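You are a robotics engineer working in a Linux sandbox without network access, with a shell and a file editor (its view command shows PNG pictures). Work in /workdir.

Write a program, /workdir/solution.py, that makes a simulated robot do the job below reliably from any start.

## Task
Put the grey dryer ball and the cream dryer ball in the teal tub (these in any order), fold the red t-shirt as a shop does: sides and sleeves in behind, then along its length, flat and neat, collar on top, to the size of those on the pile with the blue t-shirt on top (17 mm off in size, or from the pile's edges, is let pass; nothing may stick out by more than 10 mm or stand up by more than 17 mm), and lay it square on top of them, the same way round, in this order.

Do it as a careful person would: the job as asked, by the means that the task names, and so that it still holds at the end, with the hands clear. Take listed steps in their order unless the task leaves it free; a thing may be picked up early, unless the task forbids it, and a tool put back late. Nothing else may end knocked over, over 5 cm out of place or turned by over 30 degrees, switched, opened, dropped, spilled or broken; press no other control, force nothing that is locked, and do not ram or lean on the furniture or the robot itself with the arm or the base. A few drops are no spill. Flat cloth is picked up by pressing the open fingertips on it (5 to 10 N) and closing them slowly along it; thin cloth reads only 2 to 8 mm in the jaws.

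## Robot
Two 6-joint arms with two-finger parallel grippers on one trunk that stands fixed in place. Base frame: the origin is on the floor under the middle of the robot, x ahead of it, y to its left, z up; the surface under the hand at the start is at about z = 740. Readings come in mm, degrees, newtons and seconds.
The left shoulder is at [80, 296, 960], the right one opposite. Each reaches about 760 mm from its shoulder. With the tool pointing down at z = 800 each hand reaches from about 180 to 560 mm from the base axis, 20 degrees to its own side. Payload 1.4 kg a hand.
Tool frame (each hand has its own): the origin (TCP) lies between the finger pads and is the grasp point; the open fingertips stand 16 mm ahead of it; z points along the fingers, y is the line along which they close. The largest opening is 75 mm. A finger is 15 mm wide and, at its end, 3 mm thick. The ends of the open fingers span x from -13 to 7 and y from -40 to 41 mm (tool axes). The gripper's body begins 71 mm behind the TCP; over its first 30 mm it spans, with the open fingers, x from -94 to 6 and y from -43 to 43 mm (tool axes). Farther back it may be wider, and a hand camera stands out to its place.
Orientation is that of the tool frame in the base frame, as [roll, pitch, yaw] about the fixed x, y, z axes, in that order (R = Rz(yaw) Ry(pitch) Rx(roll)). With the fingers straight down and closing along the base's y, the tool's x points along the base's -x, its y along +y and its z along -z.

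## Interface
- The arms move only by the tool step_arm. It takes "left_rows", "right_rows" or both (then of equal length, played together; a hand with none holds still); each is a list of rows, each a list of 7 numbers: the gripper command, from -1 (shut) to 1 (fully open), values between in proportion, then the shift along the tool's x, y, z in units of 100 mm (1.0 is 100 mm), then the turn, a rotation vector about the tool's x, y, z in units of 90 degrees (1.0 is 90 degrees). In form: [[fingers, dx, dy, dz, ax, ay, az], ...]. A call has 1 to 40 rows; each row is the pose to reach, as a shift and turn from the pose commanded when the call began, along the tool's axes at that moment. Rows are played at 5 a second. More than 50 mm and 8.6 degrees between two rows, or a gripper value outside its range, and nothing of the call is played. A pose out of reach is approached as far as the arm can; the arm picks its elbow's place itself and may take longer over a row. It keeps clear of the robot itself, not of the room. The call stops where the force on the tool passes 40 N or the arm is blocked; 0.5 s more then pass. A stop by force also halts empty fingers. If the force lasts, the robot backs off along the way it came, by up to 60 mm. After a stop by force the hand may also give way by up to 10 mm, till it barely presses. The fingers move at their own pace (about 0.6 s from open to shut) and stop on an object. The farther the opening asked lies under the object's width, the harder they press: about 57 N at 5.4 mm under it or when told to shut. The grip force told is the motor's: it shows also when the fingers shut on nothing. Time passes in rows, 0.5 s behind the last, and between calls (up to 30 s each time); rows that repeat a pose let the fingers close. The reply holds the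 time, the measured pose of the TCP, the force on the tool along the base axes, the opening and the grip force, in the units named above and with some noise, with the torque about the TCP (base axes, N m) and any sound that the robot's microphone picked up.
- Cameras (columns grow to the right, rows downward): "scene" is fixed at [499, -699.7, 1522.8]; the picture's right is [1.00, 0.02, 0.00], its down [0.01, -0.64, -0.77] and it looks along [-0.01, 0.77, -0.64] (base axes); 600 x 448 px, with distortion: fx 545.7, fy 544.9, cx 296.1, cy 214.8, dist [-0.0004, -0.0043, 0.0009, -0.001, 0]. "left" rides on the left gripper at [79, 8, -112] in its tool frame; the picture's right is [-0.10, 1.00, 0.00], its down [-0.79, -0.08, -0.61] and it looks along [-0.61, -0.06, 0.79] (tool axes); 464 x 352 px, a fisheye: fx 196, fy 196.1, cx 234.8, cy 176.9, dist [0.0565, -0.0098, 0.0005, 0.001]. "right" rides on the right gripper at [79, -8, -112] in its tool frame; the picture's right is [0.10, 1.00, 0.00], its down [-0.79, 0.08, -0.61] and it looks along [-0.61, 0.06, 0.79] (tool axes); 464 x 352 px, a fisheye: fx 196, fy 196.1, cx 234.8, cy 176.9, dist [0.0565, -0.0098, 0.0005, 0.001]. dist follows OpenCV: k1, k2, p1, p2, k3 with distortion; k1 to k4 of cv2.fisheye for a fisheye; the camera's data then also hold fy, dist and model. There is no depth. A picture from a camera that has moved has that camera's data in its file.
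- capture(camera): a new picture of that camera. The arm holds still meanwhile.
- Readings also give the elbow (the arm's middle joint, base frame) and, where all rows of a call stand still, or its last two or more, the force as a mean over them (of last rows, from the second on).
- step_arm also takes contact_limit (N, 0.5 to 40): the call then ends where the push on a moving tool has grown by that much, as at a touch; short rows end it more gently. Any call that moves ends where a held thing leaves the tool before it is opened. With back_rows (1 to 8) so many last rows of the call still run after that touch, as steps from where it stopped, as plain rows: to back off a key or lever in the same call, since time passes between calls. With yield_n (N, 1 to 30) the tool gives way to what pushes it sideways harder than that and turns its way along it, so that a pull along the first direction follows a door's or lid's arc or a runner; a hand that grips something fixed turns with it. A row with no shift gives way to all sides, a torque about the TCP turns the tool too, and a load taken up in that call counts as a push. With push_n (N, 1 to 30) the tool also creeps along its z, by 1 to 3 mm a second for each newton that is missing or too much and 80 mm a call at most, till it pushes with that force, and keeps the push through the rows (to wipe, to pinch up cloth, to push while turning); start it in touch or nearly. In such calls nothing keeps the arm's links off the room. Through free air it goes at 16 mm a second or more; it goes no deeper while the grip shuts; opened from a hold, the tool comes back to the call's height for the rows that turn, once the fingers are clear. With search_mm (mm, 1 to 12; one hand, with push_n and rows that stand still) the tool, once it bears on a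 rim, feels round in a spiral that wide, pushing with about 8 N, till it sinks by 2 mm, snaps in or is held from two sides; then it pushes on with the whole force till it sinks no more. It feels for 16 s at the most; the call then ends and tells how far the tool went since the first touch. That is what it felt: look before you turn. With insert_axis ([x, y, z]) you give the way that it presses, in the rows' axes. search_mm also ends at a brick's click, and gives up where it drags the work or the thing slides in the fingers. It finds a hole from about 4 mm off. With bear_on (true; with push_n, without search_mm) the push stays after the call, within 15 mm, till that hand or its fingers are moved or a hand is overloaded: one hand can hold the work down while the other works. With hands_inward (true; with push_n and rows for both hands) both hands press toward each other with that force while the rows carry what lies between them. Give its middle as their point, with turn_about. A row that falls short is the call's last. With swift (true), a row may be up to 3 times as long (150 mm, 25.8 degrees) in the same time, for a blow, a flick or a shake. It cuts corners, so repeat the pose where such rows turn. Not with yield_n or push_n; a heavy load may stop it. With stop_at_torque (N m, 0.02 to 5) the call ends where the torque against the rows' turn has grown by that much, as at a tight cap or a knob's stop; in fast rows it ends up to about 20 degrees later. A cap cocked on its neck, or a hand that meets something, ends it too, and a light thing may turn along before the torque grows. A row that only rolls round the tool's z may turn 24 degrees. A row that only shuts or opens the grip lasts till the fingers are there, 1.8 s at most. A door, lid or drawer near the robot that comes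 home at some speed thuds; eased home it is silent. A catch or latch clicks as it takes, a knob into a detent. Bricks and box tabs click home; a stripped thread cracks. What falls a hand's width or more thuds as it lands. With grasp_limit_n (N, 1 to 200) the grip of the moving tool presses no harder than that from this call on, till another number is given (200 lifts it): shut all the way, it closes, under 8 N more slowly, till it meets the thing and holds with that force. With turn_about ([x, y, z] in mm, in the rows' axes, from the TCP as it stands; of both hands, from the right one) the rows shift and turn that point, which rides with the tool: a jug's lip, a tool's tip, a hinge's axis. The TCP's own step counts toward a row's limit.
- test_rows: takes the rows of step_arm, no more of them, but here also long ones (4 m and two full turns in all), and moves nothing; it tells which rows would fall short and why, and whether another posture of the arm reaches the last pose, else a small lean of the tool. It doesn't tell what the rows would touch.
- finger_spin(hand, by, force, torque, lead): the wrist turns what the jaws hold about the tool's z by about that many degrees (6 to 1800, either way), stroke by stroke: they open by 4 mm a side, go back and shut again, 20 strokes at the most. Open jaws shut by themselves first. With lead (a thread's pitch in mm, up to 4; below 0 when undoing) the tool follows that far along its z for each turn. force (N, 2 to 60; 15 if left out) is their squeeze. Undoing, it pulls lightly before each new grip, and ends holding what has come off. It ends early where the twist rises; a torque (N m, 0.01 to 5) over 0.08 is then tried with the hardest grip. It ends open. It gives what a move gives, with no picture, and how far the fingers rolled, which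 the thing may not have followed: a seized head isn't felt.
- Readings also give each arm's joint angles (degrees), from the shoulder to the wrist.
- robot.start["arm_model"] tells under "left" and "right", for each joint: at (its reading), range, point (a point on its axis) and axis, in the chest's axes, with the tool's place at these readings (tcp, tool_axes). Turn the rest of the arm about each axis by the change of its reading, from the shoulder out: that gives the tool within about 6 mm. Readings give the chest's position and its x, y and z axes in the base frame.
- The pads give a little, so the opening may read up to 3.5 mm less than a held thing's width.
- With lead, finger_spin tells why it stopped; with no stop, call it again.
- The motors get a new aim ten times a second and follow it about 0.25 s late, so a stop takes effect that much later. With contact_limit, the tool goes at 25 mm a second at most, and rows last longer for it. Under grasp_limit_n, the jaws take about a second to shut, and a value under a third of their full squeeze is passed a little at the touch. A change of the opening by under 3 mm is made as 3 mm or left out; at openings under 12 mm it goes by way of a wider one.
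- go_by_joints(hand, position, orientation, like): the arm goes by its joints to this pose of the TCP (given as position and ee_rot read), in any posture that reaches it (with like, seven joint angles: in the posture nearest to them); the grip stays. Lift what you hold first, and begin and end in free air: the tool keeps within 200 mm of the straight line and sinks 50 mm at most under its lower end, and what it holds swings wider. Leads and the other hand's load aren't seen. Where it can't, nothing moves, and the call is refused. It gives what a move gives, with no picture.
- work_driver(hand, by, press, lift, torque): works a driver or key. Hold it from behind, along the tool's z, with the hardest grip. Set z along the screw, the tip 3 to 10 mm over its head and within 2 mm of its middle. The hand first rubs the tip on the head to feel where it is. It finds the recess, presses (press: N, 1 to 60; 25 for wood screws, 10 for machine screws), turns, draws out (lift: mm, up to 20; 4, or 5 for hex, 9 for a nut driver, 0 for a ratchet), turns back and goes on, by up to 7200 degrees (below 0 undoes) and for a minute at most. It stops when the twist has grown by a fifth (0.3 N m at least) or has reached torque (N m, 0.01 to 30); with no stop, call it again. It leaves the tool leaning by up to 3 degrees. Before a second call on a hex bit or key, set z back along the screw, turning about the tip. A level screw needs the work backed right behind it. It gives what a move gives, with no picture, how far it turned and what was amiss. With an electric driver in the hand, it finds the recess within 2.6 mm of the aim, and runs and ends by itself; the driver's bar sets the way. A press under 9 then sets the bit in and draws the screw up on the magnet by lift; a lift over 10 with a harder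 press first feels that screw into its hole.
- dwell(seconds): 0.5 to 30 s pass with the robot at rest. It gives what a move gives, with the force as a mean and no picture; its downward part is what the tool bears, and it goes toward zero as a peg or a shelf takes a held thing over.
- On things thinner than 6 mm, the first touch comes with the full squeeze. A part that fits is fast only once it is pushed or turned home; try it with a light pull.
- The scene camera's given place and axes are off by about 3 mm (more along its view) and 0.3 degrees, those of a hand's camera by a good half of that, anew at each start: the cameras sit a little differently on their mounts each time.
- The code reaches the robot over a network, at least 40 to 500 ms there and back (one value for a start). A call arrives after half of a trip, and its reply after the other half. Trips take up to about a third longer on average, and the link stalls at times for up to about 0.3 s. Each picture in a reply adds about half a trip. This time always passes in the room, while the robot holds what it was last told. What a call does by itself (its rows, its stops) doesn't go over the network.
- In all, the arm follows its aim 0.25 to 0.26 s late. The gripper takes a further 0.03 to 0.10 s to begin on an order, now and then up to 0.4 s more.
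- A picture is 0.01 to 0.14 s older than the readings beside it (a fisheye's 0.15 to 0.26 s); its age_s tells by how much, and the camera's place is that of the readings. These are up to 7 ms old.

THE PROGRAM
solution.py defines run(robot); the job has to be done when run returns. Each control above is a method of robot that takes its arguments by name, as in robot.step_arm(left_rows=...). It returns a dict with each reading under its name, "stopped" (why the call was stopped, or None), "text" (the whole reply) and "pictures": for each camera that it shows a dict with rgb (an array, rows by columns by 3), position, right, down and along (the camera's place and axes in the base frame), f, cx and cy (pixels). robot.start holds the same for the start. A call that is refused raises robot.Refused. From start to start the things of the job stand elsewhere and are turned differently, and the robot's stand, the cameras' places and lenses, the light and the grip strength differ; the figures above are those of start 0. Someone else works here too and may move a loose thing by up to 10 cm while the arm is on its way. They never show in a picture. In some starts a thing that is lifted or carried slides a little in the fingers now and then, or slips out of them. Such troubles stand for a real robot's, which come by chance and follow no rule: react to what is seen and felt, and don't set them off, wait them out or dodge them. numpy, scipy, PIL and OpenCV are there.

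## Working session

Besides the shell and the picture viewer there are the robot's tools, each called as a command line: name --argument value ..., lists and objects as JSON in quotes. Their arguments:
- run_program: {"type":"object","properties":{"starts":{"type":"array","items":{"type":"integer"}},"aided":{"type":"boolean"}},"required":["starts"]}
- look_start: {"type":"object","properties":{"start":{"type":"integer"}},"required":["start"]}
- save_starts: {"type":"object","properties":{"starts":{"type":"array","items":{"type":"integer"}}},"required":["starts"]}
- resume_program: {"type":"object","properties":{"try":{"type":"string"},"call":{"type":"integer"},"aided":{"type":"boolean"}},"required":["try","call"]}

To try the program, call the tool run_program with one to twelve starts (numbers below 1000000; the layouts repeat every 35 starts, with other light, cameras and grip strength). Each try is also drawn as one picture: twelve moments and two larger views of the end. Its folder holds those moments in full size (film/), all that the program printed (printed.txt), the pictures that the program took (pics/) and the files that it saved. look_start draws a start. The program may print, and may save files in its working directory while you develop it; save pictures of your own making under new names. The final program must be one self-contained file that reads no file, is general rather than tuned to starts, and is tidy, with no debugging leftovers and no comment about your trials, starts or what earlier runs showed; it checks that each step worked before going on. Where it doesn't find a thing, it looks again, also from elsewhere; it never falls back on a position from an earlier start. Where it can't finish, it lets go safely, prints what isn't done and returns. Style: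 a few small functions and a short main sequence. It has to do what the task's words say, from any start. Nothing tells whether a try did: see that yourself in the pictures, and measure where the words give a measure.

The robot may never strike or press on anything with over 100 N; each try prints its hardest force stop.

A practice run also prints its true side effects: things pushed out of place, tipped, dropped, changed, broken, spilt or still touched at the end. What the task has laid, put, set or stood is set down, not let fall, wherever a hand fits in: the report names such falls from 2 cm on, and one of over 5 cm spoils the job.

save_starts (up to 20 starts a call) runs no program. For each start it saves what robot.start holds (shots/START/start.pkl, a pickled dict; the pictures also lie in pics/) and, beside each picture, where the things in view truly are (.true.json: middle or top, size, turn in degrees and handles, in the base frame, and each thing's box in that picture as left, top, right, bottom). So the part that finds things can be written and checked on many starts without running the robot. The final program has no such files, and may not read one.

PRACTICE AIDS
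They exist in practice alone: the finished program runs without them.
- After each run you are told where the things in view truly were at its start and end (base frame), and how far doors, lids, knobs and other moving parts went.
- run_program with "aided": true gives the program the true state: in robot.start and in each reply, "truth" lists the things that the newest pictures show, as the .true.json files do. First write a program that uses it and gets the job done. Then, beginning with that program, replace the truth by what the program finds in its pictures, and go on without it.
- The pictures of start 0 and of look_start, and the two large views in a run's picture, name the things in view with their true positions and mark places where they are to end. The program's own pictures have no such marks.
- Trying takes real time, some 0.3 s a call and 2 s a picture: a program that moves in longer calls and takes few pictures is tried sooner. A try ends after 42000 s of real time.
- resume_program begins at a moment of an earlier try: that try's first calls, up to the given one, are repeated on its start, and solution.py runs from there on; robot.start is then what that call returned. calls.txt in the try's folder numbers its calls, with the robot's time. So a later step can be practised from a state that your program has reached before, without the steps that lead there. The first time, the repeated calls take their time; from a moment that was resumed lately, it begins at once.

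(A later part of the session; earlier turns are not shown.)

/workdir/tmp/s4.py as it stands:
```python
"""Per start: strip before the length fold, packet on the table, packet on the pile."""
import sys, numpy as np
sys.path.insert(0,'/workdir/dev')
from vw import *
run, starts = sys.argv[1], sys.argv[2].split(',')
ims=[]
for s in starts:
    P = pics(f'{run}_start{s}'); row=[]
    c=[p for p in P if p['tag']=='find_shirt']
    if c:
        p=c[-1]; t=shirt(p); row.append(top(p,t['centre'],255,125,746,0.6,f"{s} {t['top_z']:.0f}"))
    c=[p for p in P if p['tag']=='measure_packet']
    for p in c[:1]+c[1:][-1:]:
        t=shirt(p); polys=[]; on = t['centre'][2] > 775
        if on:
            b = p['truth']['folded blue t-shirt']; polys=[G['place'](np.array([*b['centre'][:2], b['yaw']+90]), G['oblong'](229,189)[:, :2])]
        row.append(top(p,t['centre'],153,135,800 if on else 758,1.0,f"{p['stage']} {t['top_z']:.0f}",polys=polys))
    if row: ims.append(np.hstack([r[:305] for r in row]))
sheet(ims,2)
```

```bash
cd /workdir; S=281,284,286,287,290,291,294,297,299,309,313; python tmp/s4.py 019 281,284,286,287,290,291 && cp v/a.png v/a1.png && python tmp/s4.py 019 294,297,299,309,313 && cp v/a.png v/a2.png; for s in ${S//,/ }; do echo "#### $s $(grep -o '^V [0-9]* {[^}]*}' runs/019_start$s/log.txt)"; grep -E "OFF|PILE|TROUBLE|nudge \[|TEXT|trailing|aside|reordered" runs/019_start$s/log.txt | grep -v "^V" | cut -c1-150 | tr '\n' '|' | sed 's/  */ /g'; echo; grep "^  packet" runs/019_start$s/log.txt | sed -n '1p;$p'; done; python tmp/m9.py 019 $S
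```

```text
/workdir/v/a.png (921, 1384, 3)
/workdir/v/a.png (921, 1384, 3)
#### 281 V 1 {'hitch': 2}
 OFF [2.8 1.8 0.9]| PILE [ 286.5 -334.5 2.5] goal [ 172.4 -339.5 2.5]| trailing -1.0883917728272081 47| aside 1.469328893316731| trailing -3.0290523039208637 43| aside 2.7307582385276072| trailing 12.917600222777338 47| aside 2.7307582385276072| OFF [-5.3 1.3 -1.7]| nudge [ 207.6 -389.6 790. ] [0. 0. 0.] 0| nudge [ 206.1 -279.7 790. ] [0. 0. 0.] 0| OFF [-5.8 2.1 -1.8]|
  packet [417.3   6.3   0.8] [223.9 192.3] tips [ -1.1 235.2 -97.6  97.4]
  packet [ 166.4 -334.1    0.6] [224.1 186.4] tips [ -1.3 233.4 -96.7  96.4]
#### 284 V 4 {'hitch': 12}
 OFF [10.1 3.3 1.5]| PILE [ 284.5 -370.7 3.1] goal [ 170.1 -376.9 3.1]| trailing -7.327462812316867 45| aside 9.892074796627771| trailing 6.816636162226217 44| aside 0.6984104631747652| trailing 15.000150636745218 52| aside 0.6984104631747652| OFF [ 6.1 8. -3.3]| nudge [ 215.4 -417.4 790. ] [0. 0. 0.] 0| nudge [ 215.8 -307.4 790. ] [0. 0. 0.] 0| OFF [ 3.6 8.6 -2.5]| nudge [ 233.1 -362.7 790. ] [ -4.3 -15.8 0. ] 2.4736329595054656| OFF [ 3.8 3.3 -1.7]|
  packet [425.7 -21.4   4.5] [225.  188.8] tips [ -3.2 237.6 -97.   95.9]
  packet [ 173.6 -370.     1.3] [218. 187.] tips [ -2.4 227.7 -96.2  98.8]
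#### 286 V 6 {'hitch': 2, 'turn_at': 19}
 OFF [5.9 3. 1. ]| PILE [ 338.9 -348.5 4.9] goal [ 226.3 -358.1 4.9]| trailing -9.061324087098171 44| aside 12.232787517582532| trailing 1.877329165092192 42| aside 5.122662903658795| trailing 5.767612744921536 52| aside 5.122662903658795| OFF [ 0.2 0.7 -1.6]| nudge [ 269.3 -406.9 790. ] [0. 0. 0.] 0| nudge [ 263. -297.1 790. ] [0. 0. 0.] 0| OFF [-3.8 0. -2. ]|
  packet [419.   13.8  -3. ] [219.9 193.5] tips [ -1.6 230.4 -98.5 100.2]
  packet [ 222.2 -354.7    2.9] [222.4 189. ] tips [ -2.8 229.9 -98.3 100.6]
#### 287 V 7 {'hitch': 12, 'turn_at': 19}
 OFF [11.1 -1.1 0.2]| PILE [ 339.5 -283.9 0.7] goal [ 226.7 -285.4 0.7]| trailing 10.087731422433706 44| aside -13.618437420285503| trailing -0.1386823889132387 43| aside -6.971268442909988| trailing 7.739551237127927 55| aside -6.971268442909988| OFF [-2.3 0.2 -0.1]| nudge [ 264.9 -339.6 790. ] [0. 0. 0.] 0| nudge [ 263.8 -229.6 790. ] [0. 0. 0.] 0| OFF [-5.3 -0.5 0.4]|
  packet [419.2  27.6   0.6] [221.  188.4] tips [ -1.5 231.8 -95.5  96.7]
  packet [ 221.4 -286.8    1.2] [224.6 184.1] tips [ -2.5 233.2 -95.8  97. ]
#### 290 V 10 {'turn_at': 19}
 OFF [ 3.3 -0.3 1. ]| PILE [ 329.7 -370.6 4.9] goal [ 218.3 -380.2 4.9]| trailing -8.642119512956015 52| aside 11.66686134249062| trailing -1.0296712335011762 50| aside 6.718769960844975| trailing -3.621027601191912 48| aside 6.718769960844975| OFF [-1.7 -3.7 -2.6]| nudge [ 258.7 -432.3 790. ] [0. 0. 0.] 0| nudge [ 254.4 -322.4 790. ] [0. 0. 0.] 0| OFF [-5.5 -4.6 -2.8]| nudge [ 337.9 -375.2 790. ] [8.3 9.5 0. ] 2.811923977995008| OFF [-2. -1.2 -1.6]|
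  packet [415.4  11.    3.1] [219.4 195.2] tips [ -2.1 229.6 -98.9  99.5]
  packet [ 216.2 -378.4    3.3] [223.9 187.2] tips [ -1.8 232.5 -96.2  98.6]
#### 291 V 11 {'hitch': 2, 'turn_at': 19}
 OFF [ 5.4 1.4 -0.1]| PILE [ 277.8 -445.5 2.8] goal [ 168.1 -450.9 2.8]| trailing -9.658345872509656 45| aside 13.038766927888036| trailing -1.6278901731000985 48| aside 7.818970723271823| trailing 14.212872021902086 55| aside 7.818970723271823| OFF [3.8 1.5 0.1]| nudge [ 214.6 -502.3 790. ] [0. 0. 0.] 0| nudge [ 209. -392.4 790. ] [0. 0. 0.] 0| OFF [2.1 2.6 0.2]|
  packet [419.1  -5.9   0.6] [222.4 189.1] tips [ -1.8 235.1 -96.3  96.5]
  packet [ 170.1 -448.6    3. ] [214.7 187.3] tips [ -1.9 225.  -99.1  98.5]
#### 294 V 14 {'hitch': 2}
 OFF [ 9. -5.6 1.2]| PILE [ 390.9 -493.7 8.9] goal [ 279.8 -511.2 8.9]| trailing -15.793690421920743 58| aside 21.321482069593003| trailing 1.9463837253535559 56| aside 9.790433873864707| trailing 1.5632320407197113 47| aside 9.790433873864707| OFF [ 2.6 -15.9 -6.9]| nudge [ 325.4 -566.8 790. ] [0. 0. 0.] 0| nudge [ 321.6 -456.9 790. ] [0. 0. 0.] 0| OFF [ -0.6 -15.4 -8.1]| nudge [ 405.2 -509.2 790. ] [-2.5 22.4 0. ] 8.10138499030333| OFF [ 1.5 -5.5 -4.2]| nudge [ 405.7 -498.1 790. ] [-4.3 11. 0. ] 4.2481799217356695| OFF [ 1.5 -4.5 -2.2]|TROUBLE the folded shirt does not match the pile's edges|
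  packet [419.4 -48.9  -1.9] [223.7 189.8] tips [ -1.6 237.1 -97.7  96.5]
  packet [ 281.4 -511.3    6.7] [222.8 154.7] tips [ -1.5 229.1 -79.6  80.6]
#### 297 V 17 {'hitch': 12}
 OFF [7.4 0.5 0.8]| PILE [ 337.7 -437.5 4. ] goal [ 227.3 -445.1 4. ]| trailing -12.921292413842252 48| aside 17.44374475868704| trailing 5.632479144872903 48| aside 5.383793245522188| trailing 6.083660164343442 57| aside 5.383793245522188| OFF [-1.5 1.6 -1.4]| nudge [ 267.9 -494.1 790. ] [0. 0. 0.] 0| nudge [ 263. -384.2 790. ] [0. 0. 0.] 0| OFF [-5.6 1.2 -1.9]|
  packet [415.1  -4.3  -2.4] [220. 190.] tips [ -3.2 233.2 -97.2  96.5]
  packet [ 221.4 -440.6    2. ] [223. 186.] tips [  -3.5  234.7 -101.1   96. ]
#### 299 V 19 {'turn_at': 19}
 OFF [ 5.3 -1.6 1.2]| PILE [ 287.9 -284.3 2. ] goal [ 174.5 -288.2 2. ]| trailing 0.9396821030775442 52| aside -1.2685708391546846| trailing -0.5204544138763509 48| aside -0.3194821031346527| trailing 13.032790571211692 51| aside -0.3194821031346527| OFF [-0.4 1. -2.1]| nudge [ 213.8 -338.3 790. ] [0. 0. 0.] 0| nudge [ 214.1 -228.3 790. ] [0. 0. 0.] 0| OFF [-1.9 1.5 -2.2]|
  packet [416.7  35.4  -3. ] [220.2 183.4] tips [ -1.5 232.1 -94.8  94.8]
  packet [ 172.5 -282.5   -0.2] [217.9 178.3] tips [ -5.6 225.5 -92.9  95.1]
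#### 309 V 29 {}
 OFF [-4.5 2.9 1.6]| PILE [ 290.1 -535.6 0.7] goal [ 177.2 -536.9 0.7]| trailing 10.532814476388609 46| aside -14.219299543124622| trailing 0.3387647324810672 38| aside -7.59316720958472| trailing 10.01019702012762 35| aside -7.59316720958472| OFF [3.1 6. 0.9]| nudge [ 221.9 -586.6 790. ] [0. 0. 0.] 0| nudge [ 218.7 -476.6 790. ] [0. 0. 0.] 0| OFF [0.9 5.8 1.4]|
  packet [416.6 -52.7   1.6] [220.8 199. ] tips [  -1.6  231.4 -101.   103.1]
  packet [ 178.1 -533.8    2.1] [217.8 194.2] tips [  -2.9  225.2 -101.1  101.2]
#### 313 V 33 {'hitch': 12, 'turn_at': 19}
 OFF [ 9.4 -3.9 1.7]| PILE [ 383.9 -417.4 -0.6] goal [ 274.2 -416.3 -0.6]| trailing 1.538413491482629 48| aside -2.0768582135015494| trailing 2.5719733099653723 49| aside -2.7486720955153325| trailing 13.888617396395901 49| aside -2.7486720955153325| OFF [5.9 6.4 1.4]| nudge [ 321.1 -467.1 790. ] [0. 0. 0.] 0| nudge [ 319.4 -357.1 790. ] [0. 0. 0.] 0| OFF [3. 4.7 1.2]|
  packet [415.8  36.3  -5.2] [217.5 191.1] tips [ -3.4 228.7 -98.9  99.1]
  packet [ 277.3 -413.9    0.7] [212.9 184.7] tips [ -2.5 222.7 -97.2  98. ]
281 sum 407 drop 45 cap 110 u [409. 406.] back  56 first 221 end-first 393 | len0 411 hem0-hemfit -15 hem0-back-first 378 hem1-first 369 neck-end 36 fold-first 197 fit 224 w 192 top 779 sum 405
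284 sum 407 drop 45 cap 110 u [408. 408.] back  58 first 221 end-first 390 | len0 405 hem0-hemfit -14 hem0-back-first 375 hem1-first 373 neck-end 43 fold-first 204 fit 225 w 189 top 777 sum 398
286 sum 407 drop 45 cap 110 u [407. 406.] back  47 first 220 end-first 401 | len0 405 hem0-hemfit -12 hem0-back-first 389 hem1-first 371 neck-end 25 fold-first 199 fit 220 w 194 top 775 sum 398
287 sum 407 drop 45 cap 110 u [406. 406.] back  59 first 220 end-first 394 | len0 412 hem0-hemfit -15 hem0-back-first 380 hem1-first 366 neck-end 31 fold-first 199 fit 221 w 188 top 775 sum 393
290 sum 407 drop 45 cap 110 u [407. 406.] back  55 first 221 end-first 397 | len0 416 hem0-hemfit -10 hem0-back-first 387 hem1-first 367 neck-end 24 fold-first 194 fit 219 w 195 top 776 sum 400
291 sum 407 drop 45 cap 110 u [409. 408.] back  59 first 220 end-first 393 | len0 403 hem0-hemfit -14 hem0-back-first 377 hem1-first 364 neck-end 37 fold-first 199 fit 222 w 189 top 775 sum 394
294 sum 407 drop 45 cap 110 u [408. 408.] back  78 first 220 end-first 403 | len0 411 hem0-hemfit -15 hem0-back-first 386 hem1-first 371 neck-end 27 fold-first 199 fit 224 w 190 top 772 sum 402
297 sum 407 drop 45 cap 110 u [408. 405.] back  64 first 218 end-first 390 | len0 409 hem0-hemfit -13 hem0-back-first 377 hem1-first 365 neck-end 33 fold-first 197 fit 220 w 190 top 780 sum 394
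299 sum 407 drop 45 cap 110 u [408. 408.] back  53 first 219 end-first 396 | len0 410 hem0-hemfit -15 hem0-back-first 381 hem1-first 365 neck-end 30 fold-first 198 fit 220 w 183 top 778 sum 396
309 sum 407 drop 45 cap 110 u [407. 408.] back  53 first 219 end-first 402 | len0 413 hem0-hemfit -14 hem0-back-first 387 hem1-first 370 neck-end 18 fold-first 197 fit 221 w 199 top 773 sum 395
313 sum 407 drop 45 cap 110 u [407. 405.] back  91 first 218 end-first 386 | len0 407 hem0-hemfit -12 hem0-back-first 374 hem1-first 370 neck-end 38 fold-first 198 fit 218 w 191 top 785 sum 398
```

```bash
cd /workdir && sed -n '/== flat/,$p' runs/019_start280/log.txt | cut -c1-200; grep FIX runs/019_start280/log.txt; grep "^cal" runs/019_start280/log.txt
```

```text
== flat [171.8|740]
[174.6|746] travel/play l at [462.6  97.  932.2] err [-1.4  0.6  3.1] rot [-0.3 -0.2 -0.2] F [-0.9  0.3  0.3] w 74.9
  pic 41 left find_shirt flat
  cloth [271.3  80.6  -0.9] 816
TRUTH flat {'centre': [498.0, 89.0, 744.0], 'corners': [[276.0, -87.0, 742.0], [710.0, 17.0, 746.0], [614.0, 337.0, 743.0], [275.0, 246.0, 742.0]], 'top_z': 766.0, 'own_corners': [[276.0, -87.0, 742.0
== side 1 [174.6|748]
[177.5|756] travel/play l at [585.8  60.5 816.2] err [-1.1  0.5  1.2] rot [0.1 0.1 0.2] F [-2.1  1.1  1. ] w 74.9
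[181.1|766] travel/play r at [310.8 -22.5 815.3] err [-1.1 -2.2  0.3] rot [-0.4 -0.2 -0.2] F [0.7 0.1 1.5] w 74.9
[184.5|848] slide/play l at [551.1  61.  812.5] err [ 0.9  1.  -2.5] rot [ 0.1 -0.3 -0.1] F [ 5.2 -3.1 -0.1] w 74.9
[184.5|848] slide/play r at [276.2 -27.4 815.6] err [1.1 2.2 0.6] rot [-0.1 -0.6 -0.3] F [ 2.3  2.8 -0.8] w 74.9
[188.3|860] travel/play r at [ 269.8 -449.4  958.7] err [-0.2  0.6 -1.3] rot [ 0.2 -0.1 -0.2] F [ 0.  -0.7 -1.6] w 74.9
[191.2|868] travel/play l at [453.5  73.  928.1] err [-0.   1.2 -0.9] rot [-0.   0.2  0. ] F [-6.6  5.2 -3.4] w 74.9
  pic 42 left find_shirt side 1
  cloth [242.   80.6  -2.1] 750
TRUTH side 1 {'centre': [471.0, 85.0, 744.0], 'corners': [[246.0, -85.0, 742.0], [686.0, 14.0, 744.0], [601.0, 323.0, 742.0], [250.0, 247.0, 742.0]], 'top_z': 765.0, 'own_corners': [[246.0, -85.0, 742
[197.1|885] travel/play l at [269.  451.6 959.1] err [-1.   1.6 -0.9] rot [ 0.1 -0.1  0. ] F [2.3 1.6 1.7] w 74.9
[200.2|894] travel/play r at [ 569.7 -180.9  787.6] err [0.1 1.6 1.6] rot [ 0.2 -0.2  0.1] F [ 2.5 -0.1  2.2] w 30.2
[204.2|905] travel/play l at [254.3 -77.2 787.7] err [2.1 0.2 1.7] rot [-0.2 -0.5  0.3] F [ 1.1 -0.4  1.7] w 30.2
  pic 43 right pinch side 1
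  local right [0. 0. 0.] 0 tilt [ 4.  -0.1  0. ] False
  pic 44 left pinch side 1
  local left [5.5 2.6 0. ] 136 tilt [ 4.  -0.1  0. ] True
[206.0|934] pinch/play r at [ 567.3 -180.5  745. ] err [-2.3  2.1  4. ] rot [0.1 0.2 0.1] F [2.1 0.3 8.9] w 30.2
[206.0|934] pinch/play l at [258.7 -75.9 745.4] err [ 1.  -1.1  4.4] rot [-0.5 -0.2  0. ] F [0.1 1.7 7.5] w 30.2
[207.6|990] pinch/play r at [ 566.4 -182.9  743.9] err [ -1.4 -17.4   2.9] rot [-2.5  0.5 -0.9] F [-5.3 -7.3  6.5] w 0.0
[207.6|990] pinch/play l at [257.6 -58.9 746.1] err [-1.7  2.   5.1] rot [ 0.4  0.1 -0.2] F [ 2.2 -4.8  6.1] w 2.7
  held {'left': array([  17. , -143.6])}
[208.9|1043] pinch/play r at [ 565.3 -182.4  766.1] err [-1.1  0.5 -3.9] rot [-0.4  0.4  0.2] F [-3.5 -0.9 -1.9] w 30.0
[208.9|1043] pinch/play l at [257.  -57.2 766.2] err [-0.6  1.7 -3.8] rot [ 0.2  0.7 -0.1] F [ 4.1 -5.4 -3.8] w 2.7
[209.7|1068] travel/play r at [ 570.8 -181.8  771.2] err [ 1.2  0.8 -0.8] rot [-0.2 -0.3  0.2] F [ 6.6  1.7 -1.2] w 30.0
  pic 45 right pinch side 1
  local right [0. 0. 0.] 0 tilt [ 7.  -0.3 -0. ] False
[211.4|1123] pinch/play r at [ 568.9 -182.9  745.4] err [-0.7 -0.3  4.4] rot [-0.5  0.2  0.1] F [-0.4 -0.2  9.1] w 29.8
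[212.9|1184] pinch/play r at [ 568.  -183.1  743.6] err [ -1.5 -15.3   2.6] rot [-2.1  0.8 -0.5] F [-2.6 -5.2  9.2] w 0.0
  held {'left': array([  17. , -143.6])}
[214.3|1233] pinch/play r at [ 564.7 -184.8  763.7] err [-3.2 -1.7 -6.3] rot [-0.6  0.6 -0.1] F [ 5.3  0.3 -2.6] w 30.0
[215.1|1258] travel/play r at [ 567.2 -183.1  766.3] err [-2.4 -0.5 -5.7] rot [-0.4  0.5 -0. ] F [-1.9  0.  -0.7] w 30.0
  pic 46 right pinch side 1
  local right [0. 0. 0.] 0 tilt [10.  -0.4  0. ] False
[216.7|1309] pinch/play r at [ 569.6 -184.   746.2] err [ 0.  -1.5  5.2] rot [-0.5 -0.2 -0.1] F [-1.9  1.5 10.8] w 29.8
[218.3|1360] pinch/play r at [ 568.5 -187.6  743.8] err [ -1.6 -18.5   2.8] rot [-2.3  0.7 -0.7] F [-3.8 -5.7 11. ] w 0.0
  held {'left': array([  17. , -143.6])}
[219.9|1408] pinch/play r at [ 566.5 -188.2  766.2] err [-2.  -0.6 -3.8] rot [-0.3  0.2  0.2] F [ 4.9  0.8 -0.5] w 30.0
[220.6|1433] travel/play r at [ 568.4 -182.6  768.3] err [-1.2 -0.  -3.7] rot [-0.3  0.2  0.2] F [ 4.6  1.  -0.7] w 30.0
  pic 47 right pinch side 1
  local right [0. 0. 0.] 0 tilt [13.  -0.5 -0. ] False
[222.3|1490] pinch/play r at [ 566.9 -183.9  746.3] err [-2.7 -1.3  5.3] rot [-0.7  0.4  0. ] F [-7.5 -1.4 14.5] w 29.8
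[223.9|1541] pinch/play r at [ 565.2 -186.1  743.6] err [ -2.2 -17.2   2.6] rot [-2.4  0.8 -0.9] F [-2.8 -5.8 13.6] w 0.0
  held {'left': array([  17. , -143.6])}
[225.4|1593] pinch/play r at [ 562.7 -185.5  765.8] err [-2.5  0.6 -4.2] rot [-0.2  0.5  0.2] F [-4.8 -0.1 -1.4] w 30.0
TROUBLE the cloth could not be pinched
  TEXT go/play ["stopped in row 3 (left hand): the force on the tool changed by as much as was asked; the commanded pose now lies on the row's line, as far along as the tool got"]
[227.4|1654] go/play l at [256.5 -56.2 752.2] err [-1.1  2.7  4.2] rot [ 0.3  0.6 -0.1] F [ 0.7 -2.4 -1. ] w 2.7
[229.2|1689] withdraw/play l at [257.  -54.4 793.5] err [0.5 1.8 1.4] rot [ 0.2 -0.  -0. ] F [ 1.7 -2.1 -2.4] w 60.2
[233.4|1701] travel/play l at [268.5 450.5 963.6] err [-1.5  0.5  3.6] rot [ 0.1 -0.5  0. ] F [2.2 1.9 1.4] w 60.2
  reordered left [-1.1  0.5  1.8]
[237.5|1714] travel/play r at [ 268.8 -445.5  957.8] err [-1.2  4.5 -2.2] rot [ 0.1  0.7 -0.3] F [ 0.9 -1.8  1.4] w 30.0
  pic 48 scene report side 1
TRUTH side 1 {'centre': [471.0, 84.0, 744.0], 'corners': [[248.0, -80.0, 744.0], [686.0, 14.0, 743.0], [587.0, 331.0, 742.0], [248.0, 243.0, 742.0]], 'top_z': 765.0, 'own_corners': [[248.0, -80.0, 744
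FIX {'left': [0.259, 0.576, -0.265, 1.103, -0.694, -1.273, 3.484, 5.735, 2.416, 0.715, -0.485, -0.527, -0.43, -0.526, 0.041], 'right': [-0.194, -0.068, -0.174, -4.422, -0.698, -2.693, -23.273, 0.845, 2.003, -0.587, 1.011, 0.728, 0.029, -0.454, -0.124]}
cal 16 198.9 [ 0.3  0.5 -0.6  1.6 -0.8 -1.3  3.4  6.   0.5  0.9 -0.9  0.1 -0.5 -0.6  0.1] [ -0.1  -0.5  -1.1  -3.   -0.5  -2.6 -21.2  -0.6  -6.1  -1.    1.7   0.6   0.   -0.5  -0.2] [7.9 1.7 0. ]
cal 16 83.3 [ 0.3  0.5 -0.4  1.3 -0.7 -1.4  3.5  6.1  0.9  0.8 -1.3 -0.4 -0.5 -0.6  0.1] [ -0.3  -0.1  -0.3  -4.3  -0.6  -2.8 -23.3   0.8   1.5  -0.6   1.    0.9   0.   -0.5  -0.1] [7.9 1.3 0. ]
cal 16 68.0 [ 0.3  0.6 -0.3  1.1 -0.7 -1.3  3.5  5.7  2.4  0.7 -0.5 -0.5 -0.4 -0.5  0. ] [ -0.2  -0.1  -0.2  -4.4  -0.7  -2.7 -23.3   0.8   2.   -0.6   1.    0.7   0.   -0.5  -0.1] [7.7 1.4 0. ]
```

```bash
cd /workdir && ls && wc -l src/* && ls runs | tail -20
```

```text
build.sh
calan.py
calan2.py
calfit.pkl
dev
fr.py
kin.py
log.txt
old
outline.py
pics
runs
shots
solution.py
src
src_010
src_011
src_012
src_013
src_014
src_015
src_016
src_017
src_019
start0
tmp
tools.py
v
   28 src/0_dev.py
   17 src/1_var.py
  135 src/a_geo.py
  213 src/b_see.py
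  216 src/c_arm.py
  140 src/d_cal.py
  119 src/e_ball.py
  400 src/f_fold.py
   38 src/g_run.py
 1306 total
017_start257
017_start258
017_start260
017_start261
017_start266
017_start271
018_start249
018_start39
019_start280
019_start281
019_start284
019_start286
019_start287
019_start290
019_start291
019_start294
019_start297
019_start299
019_start309
019_start313
```

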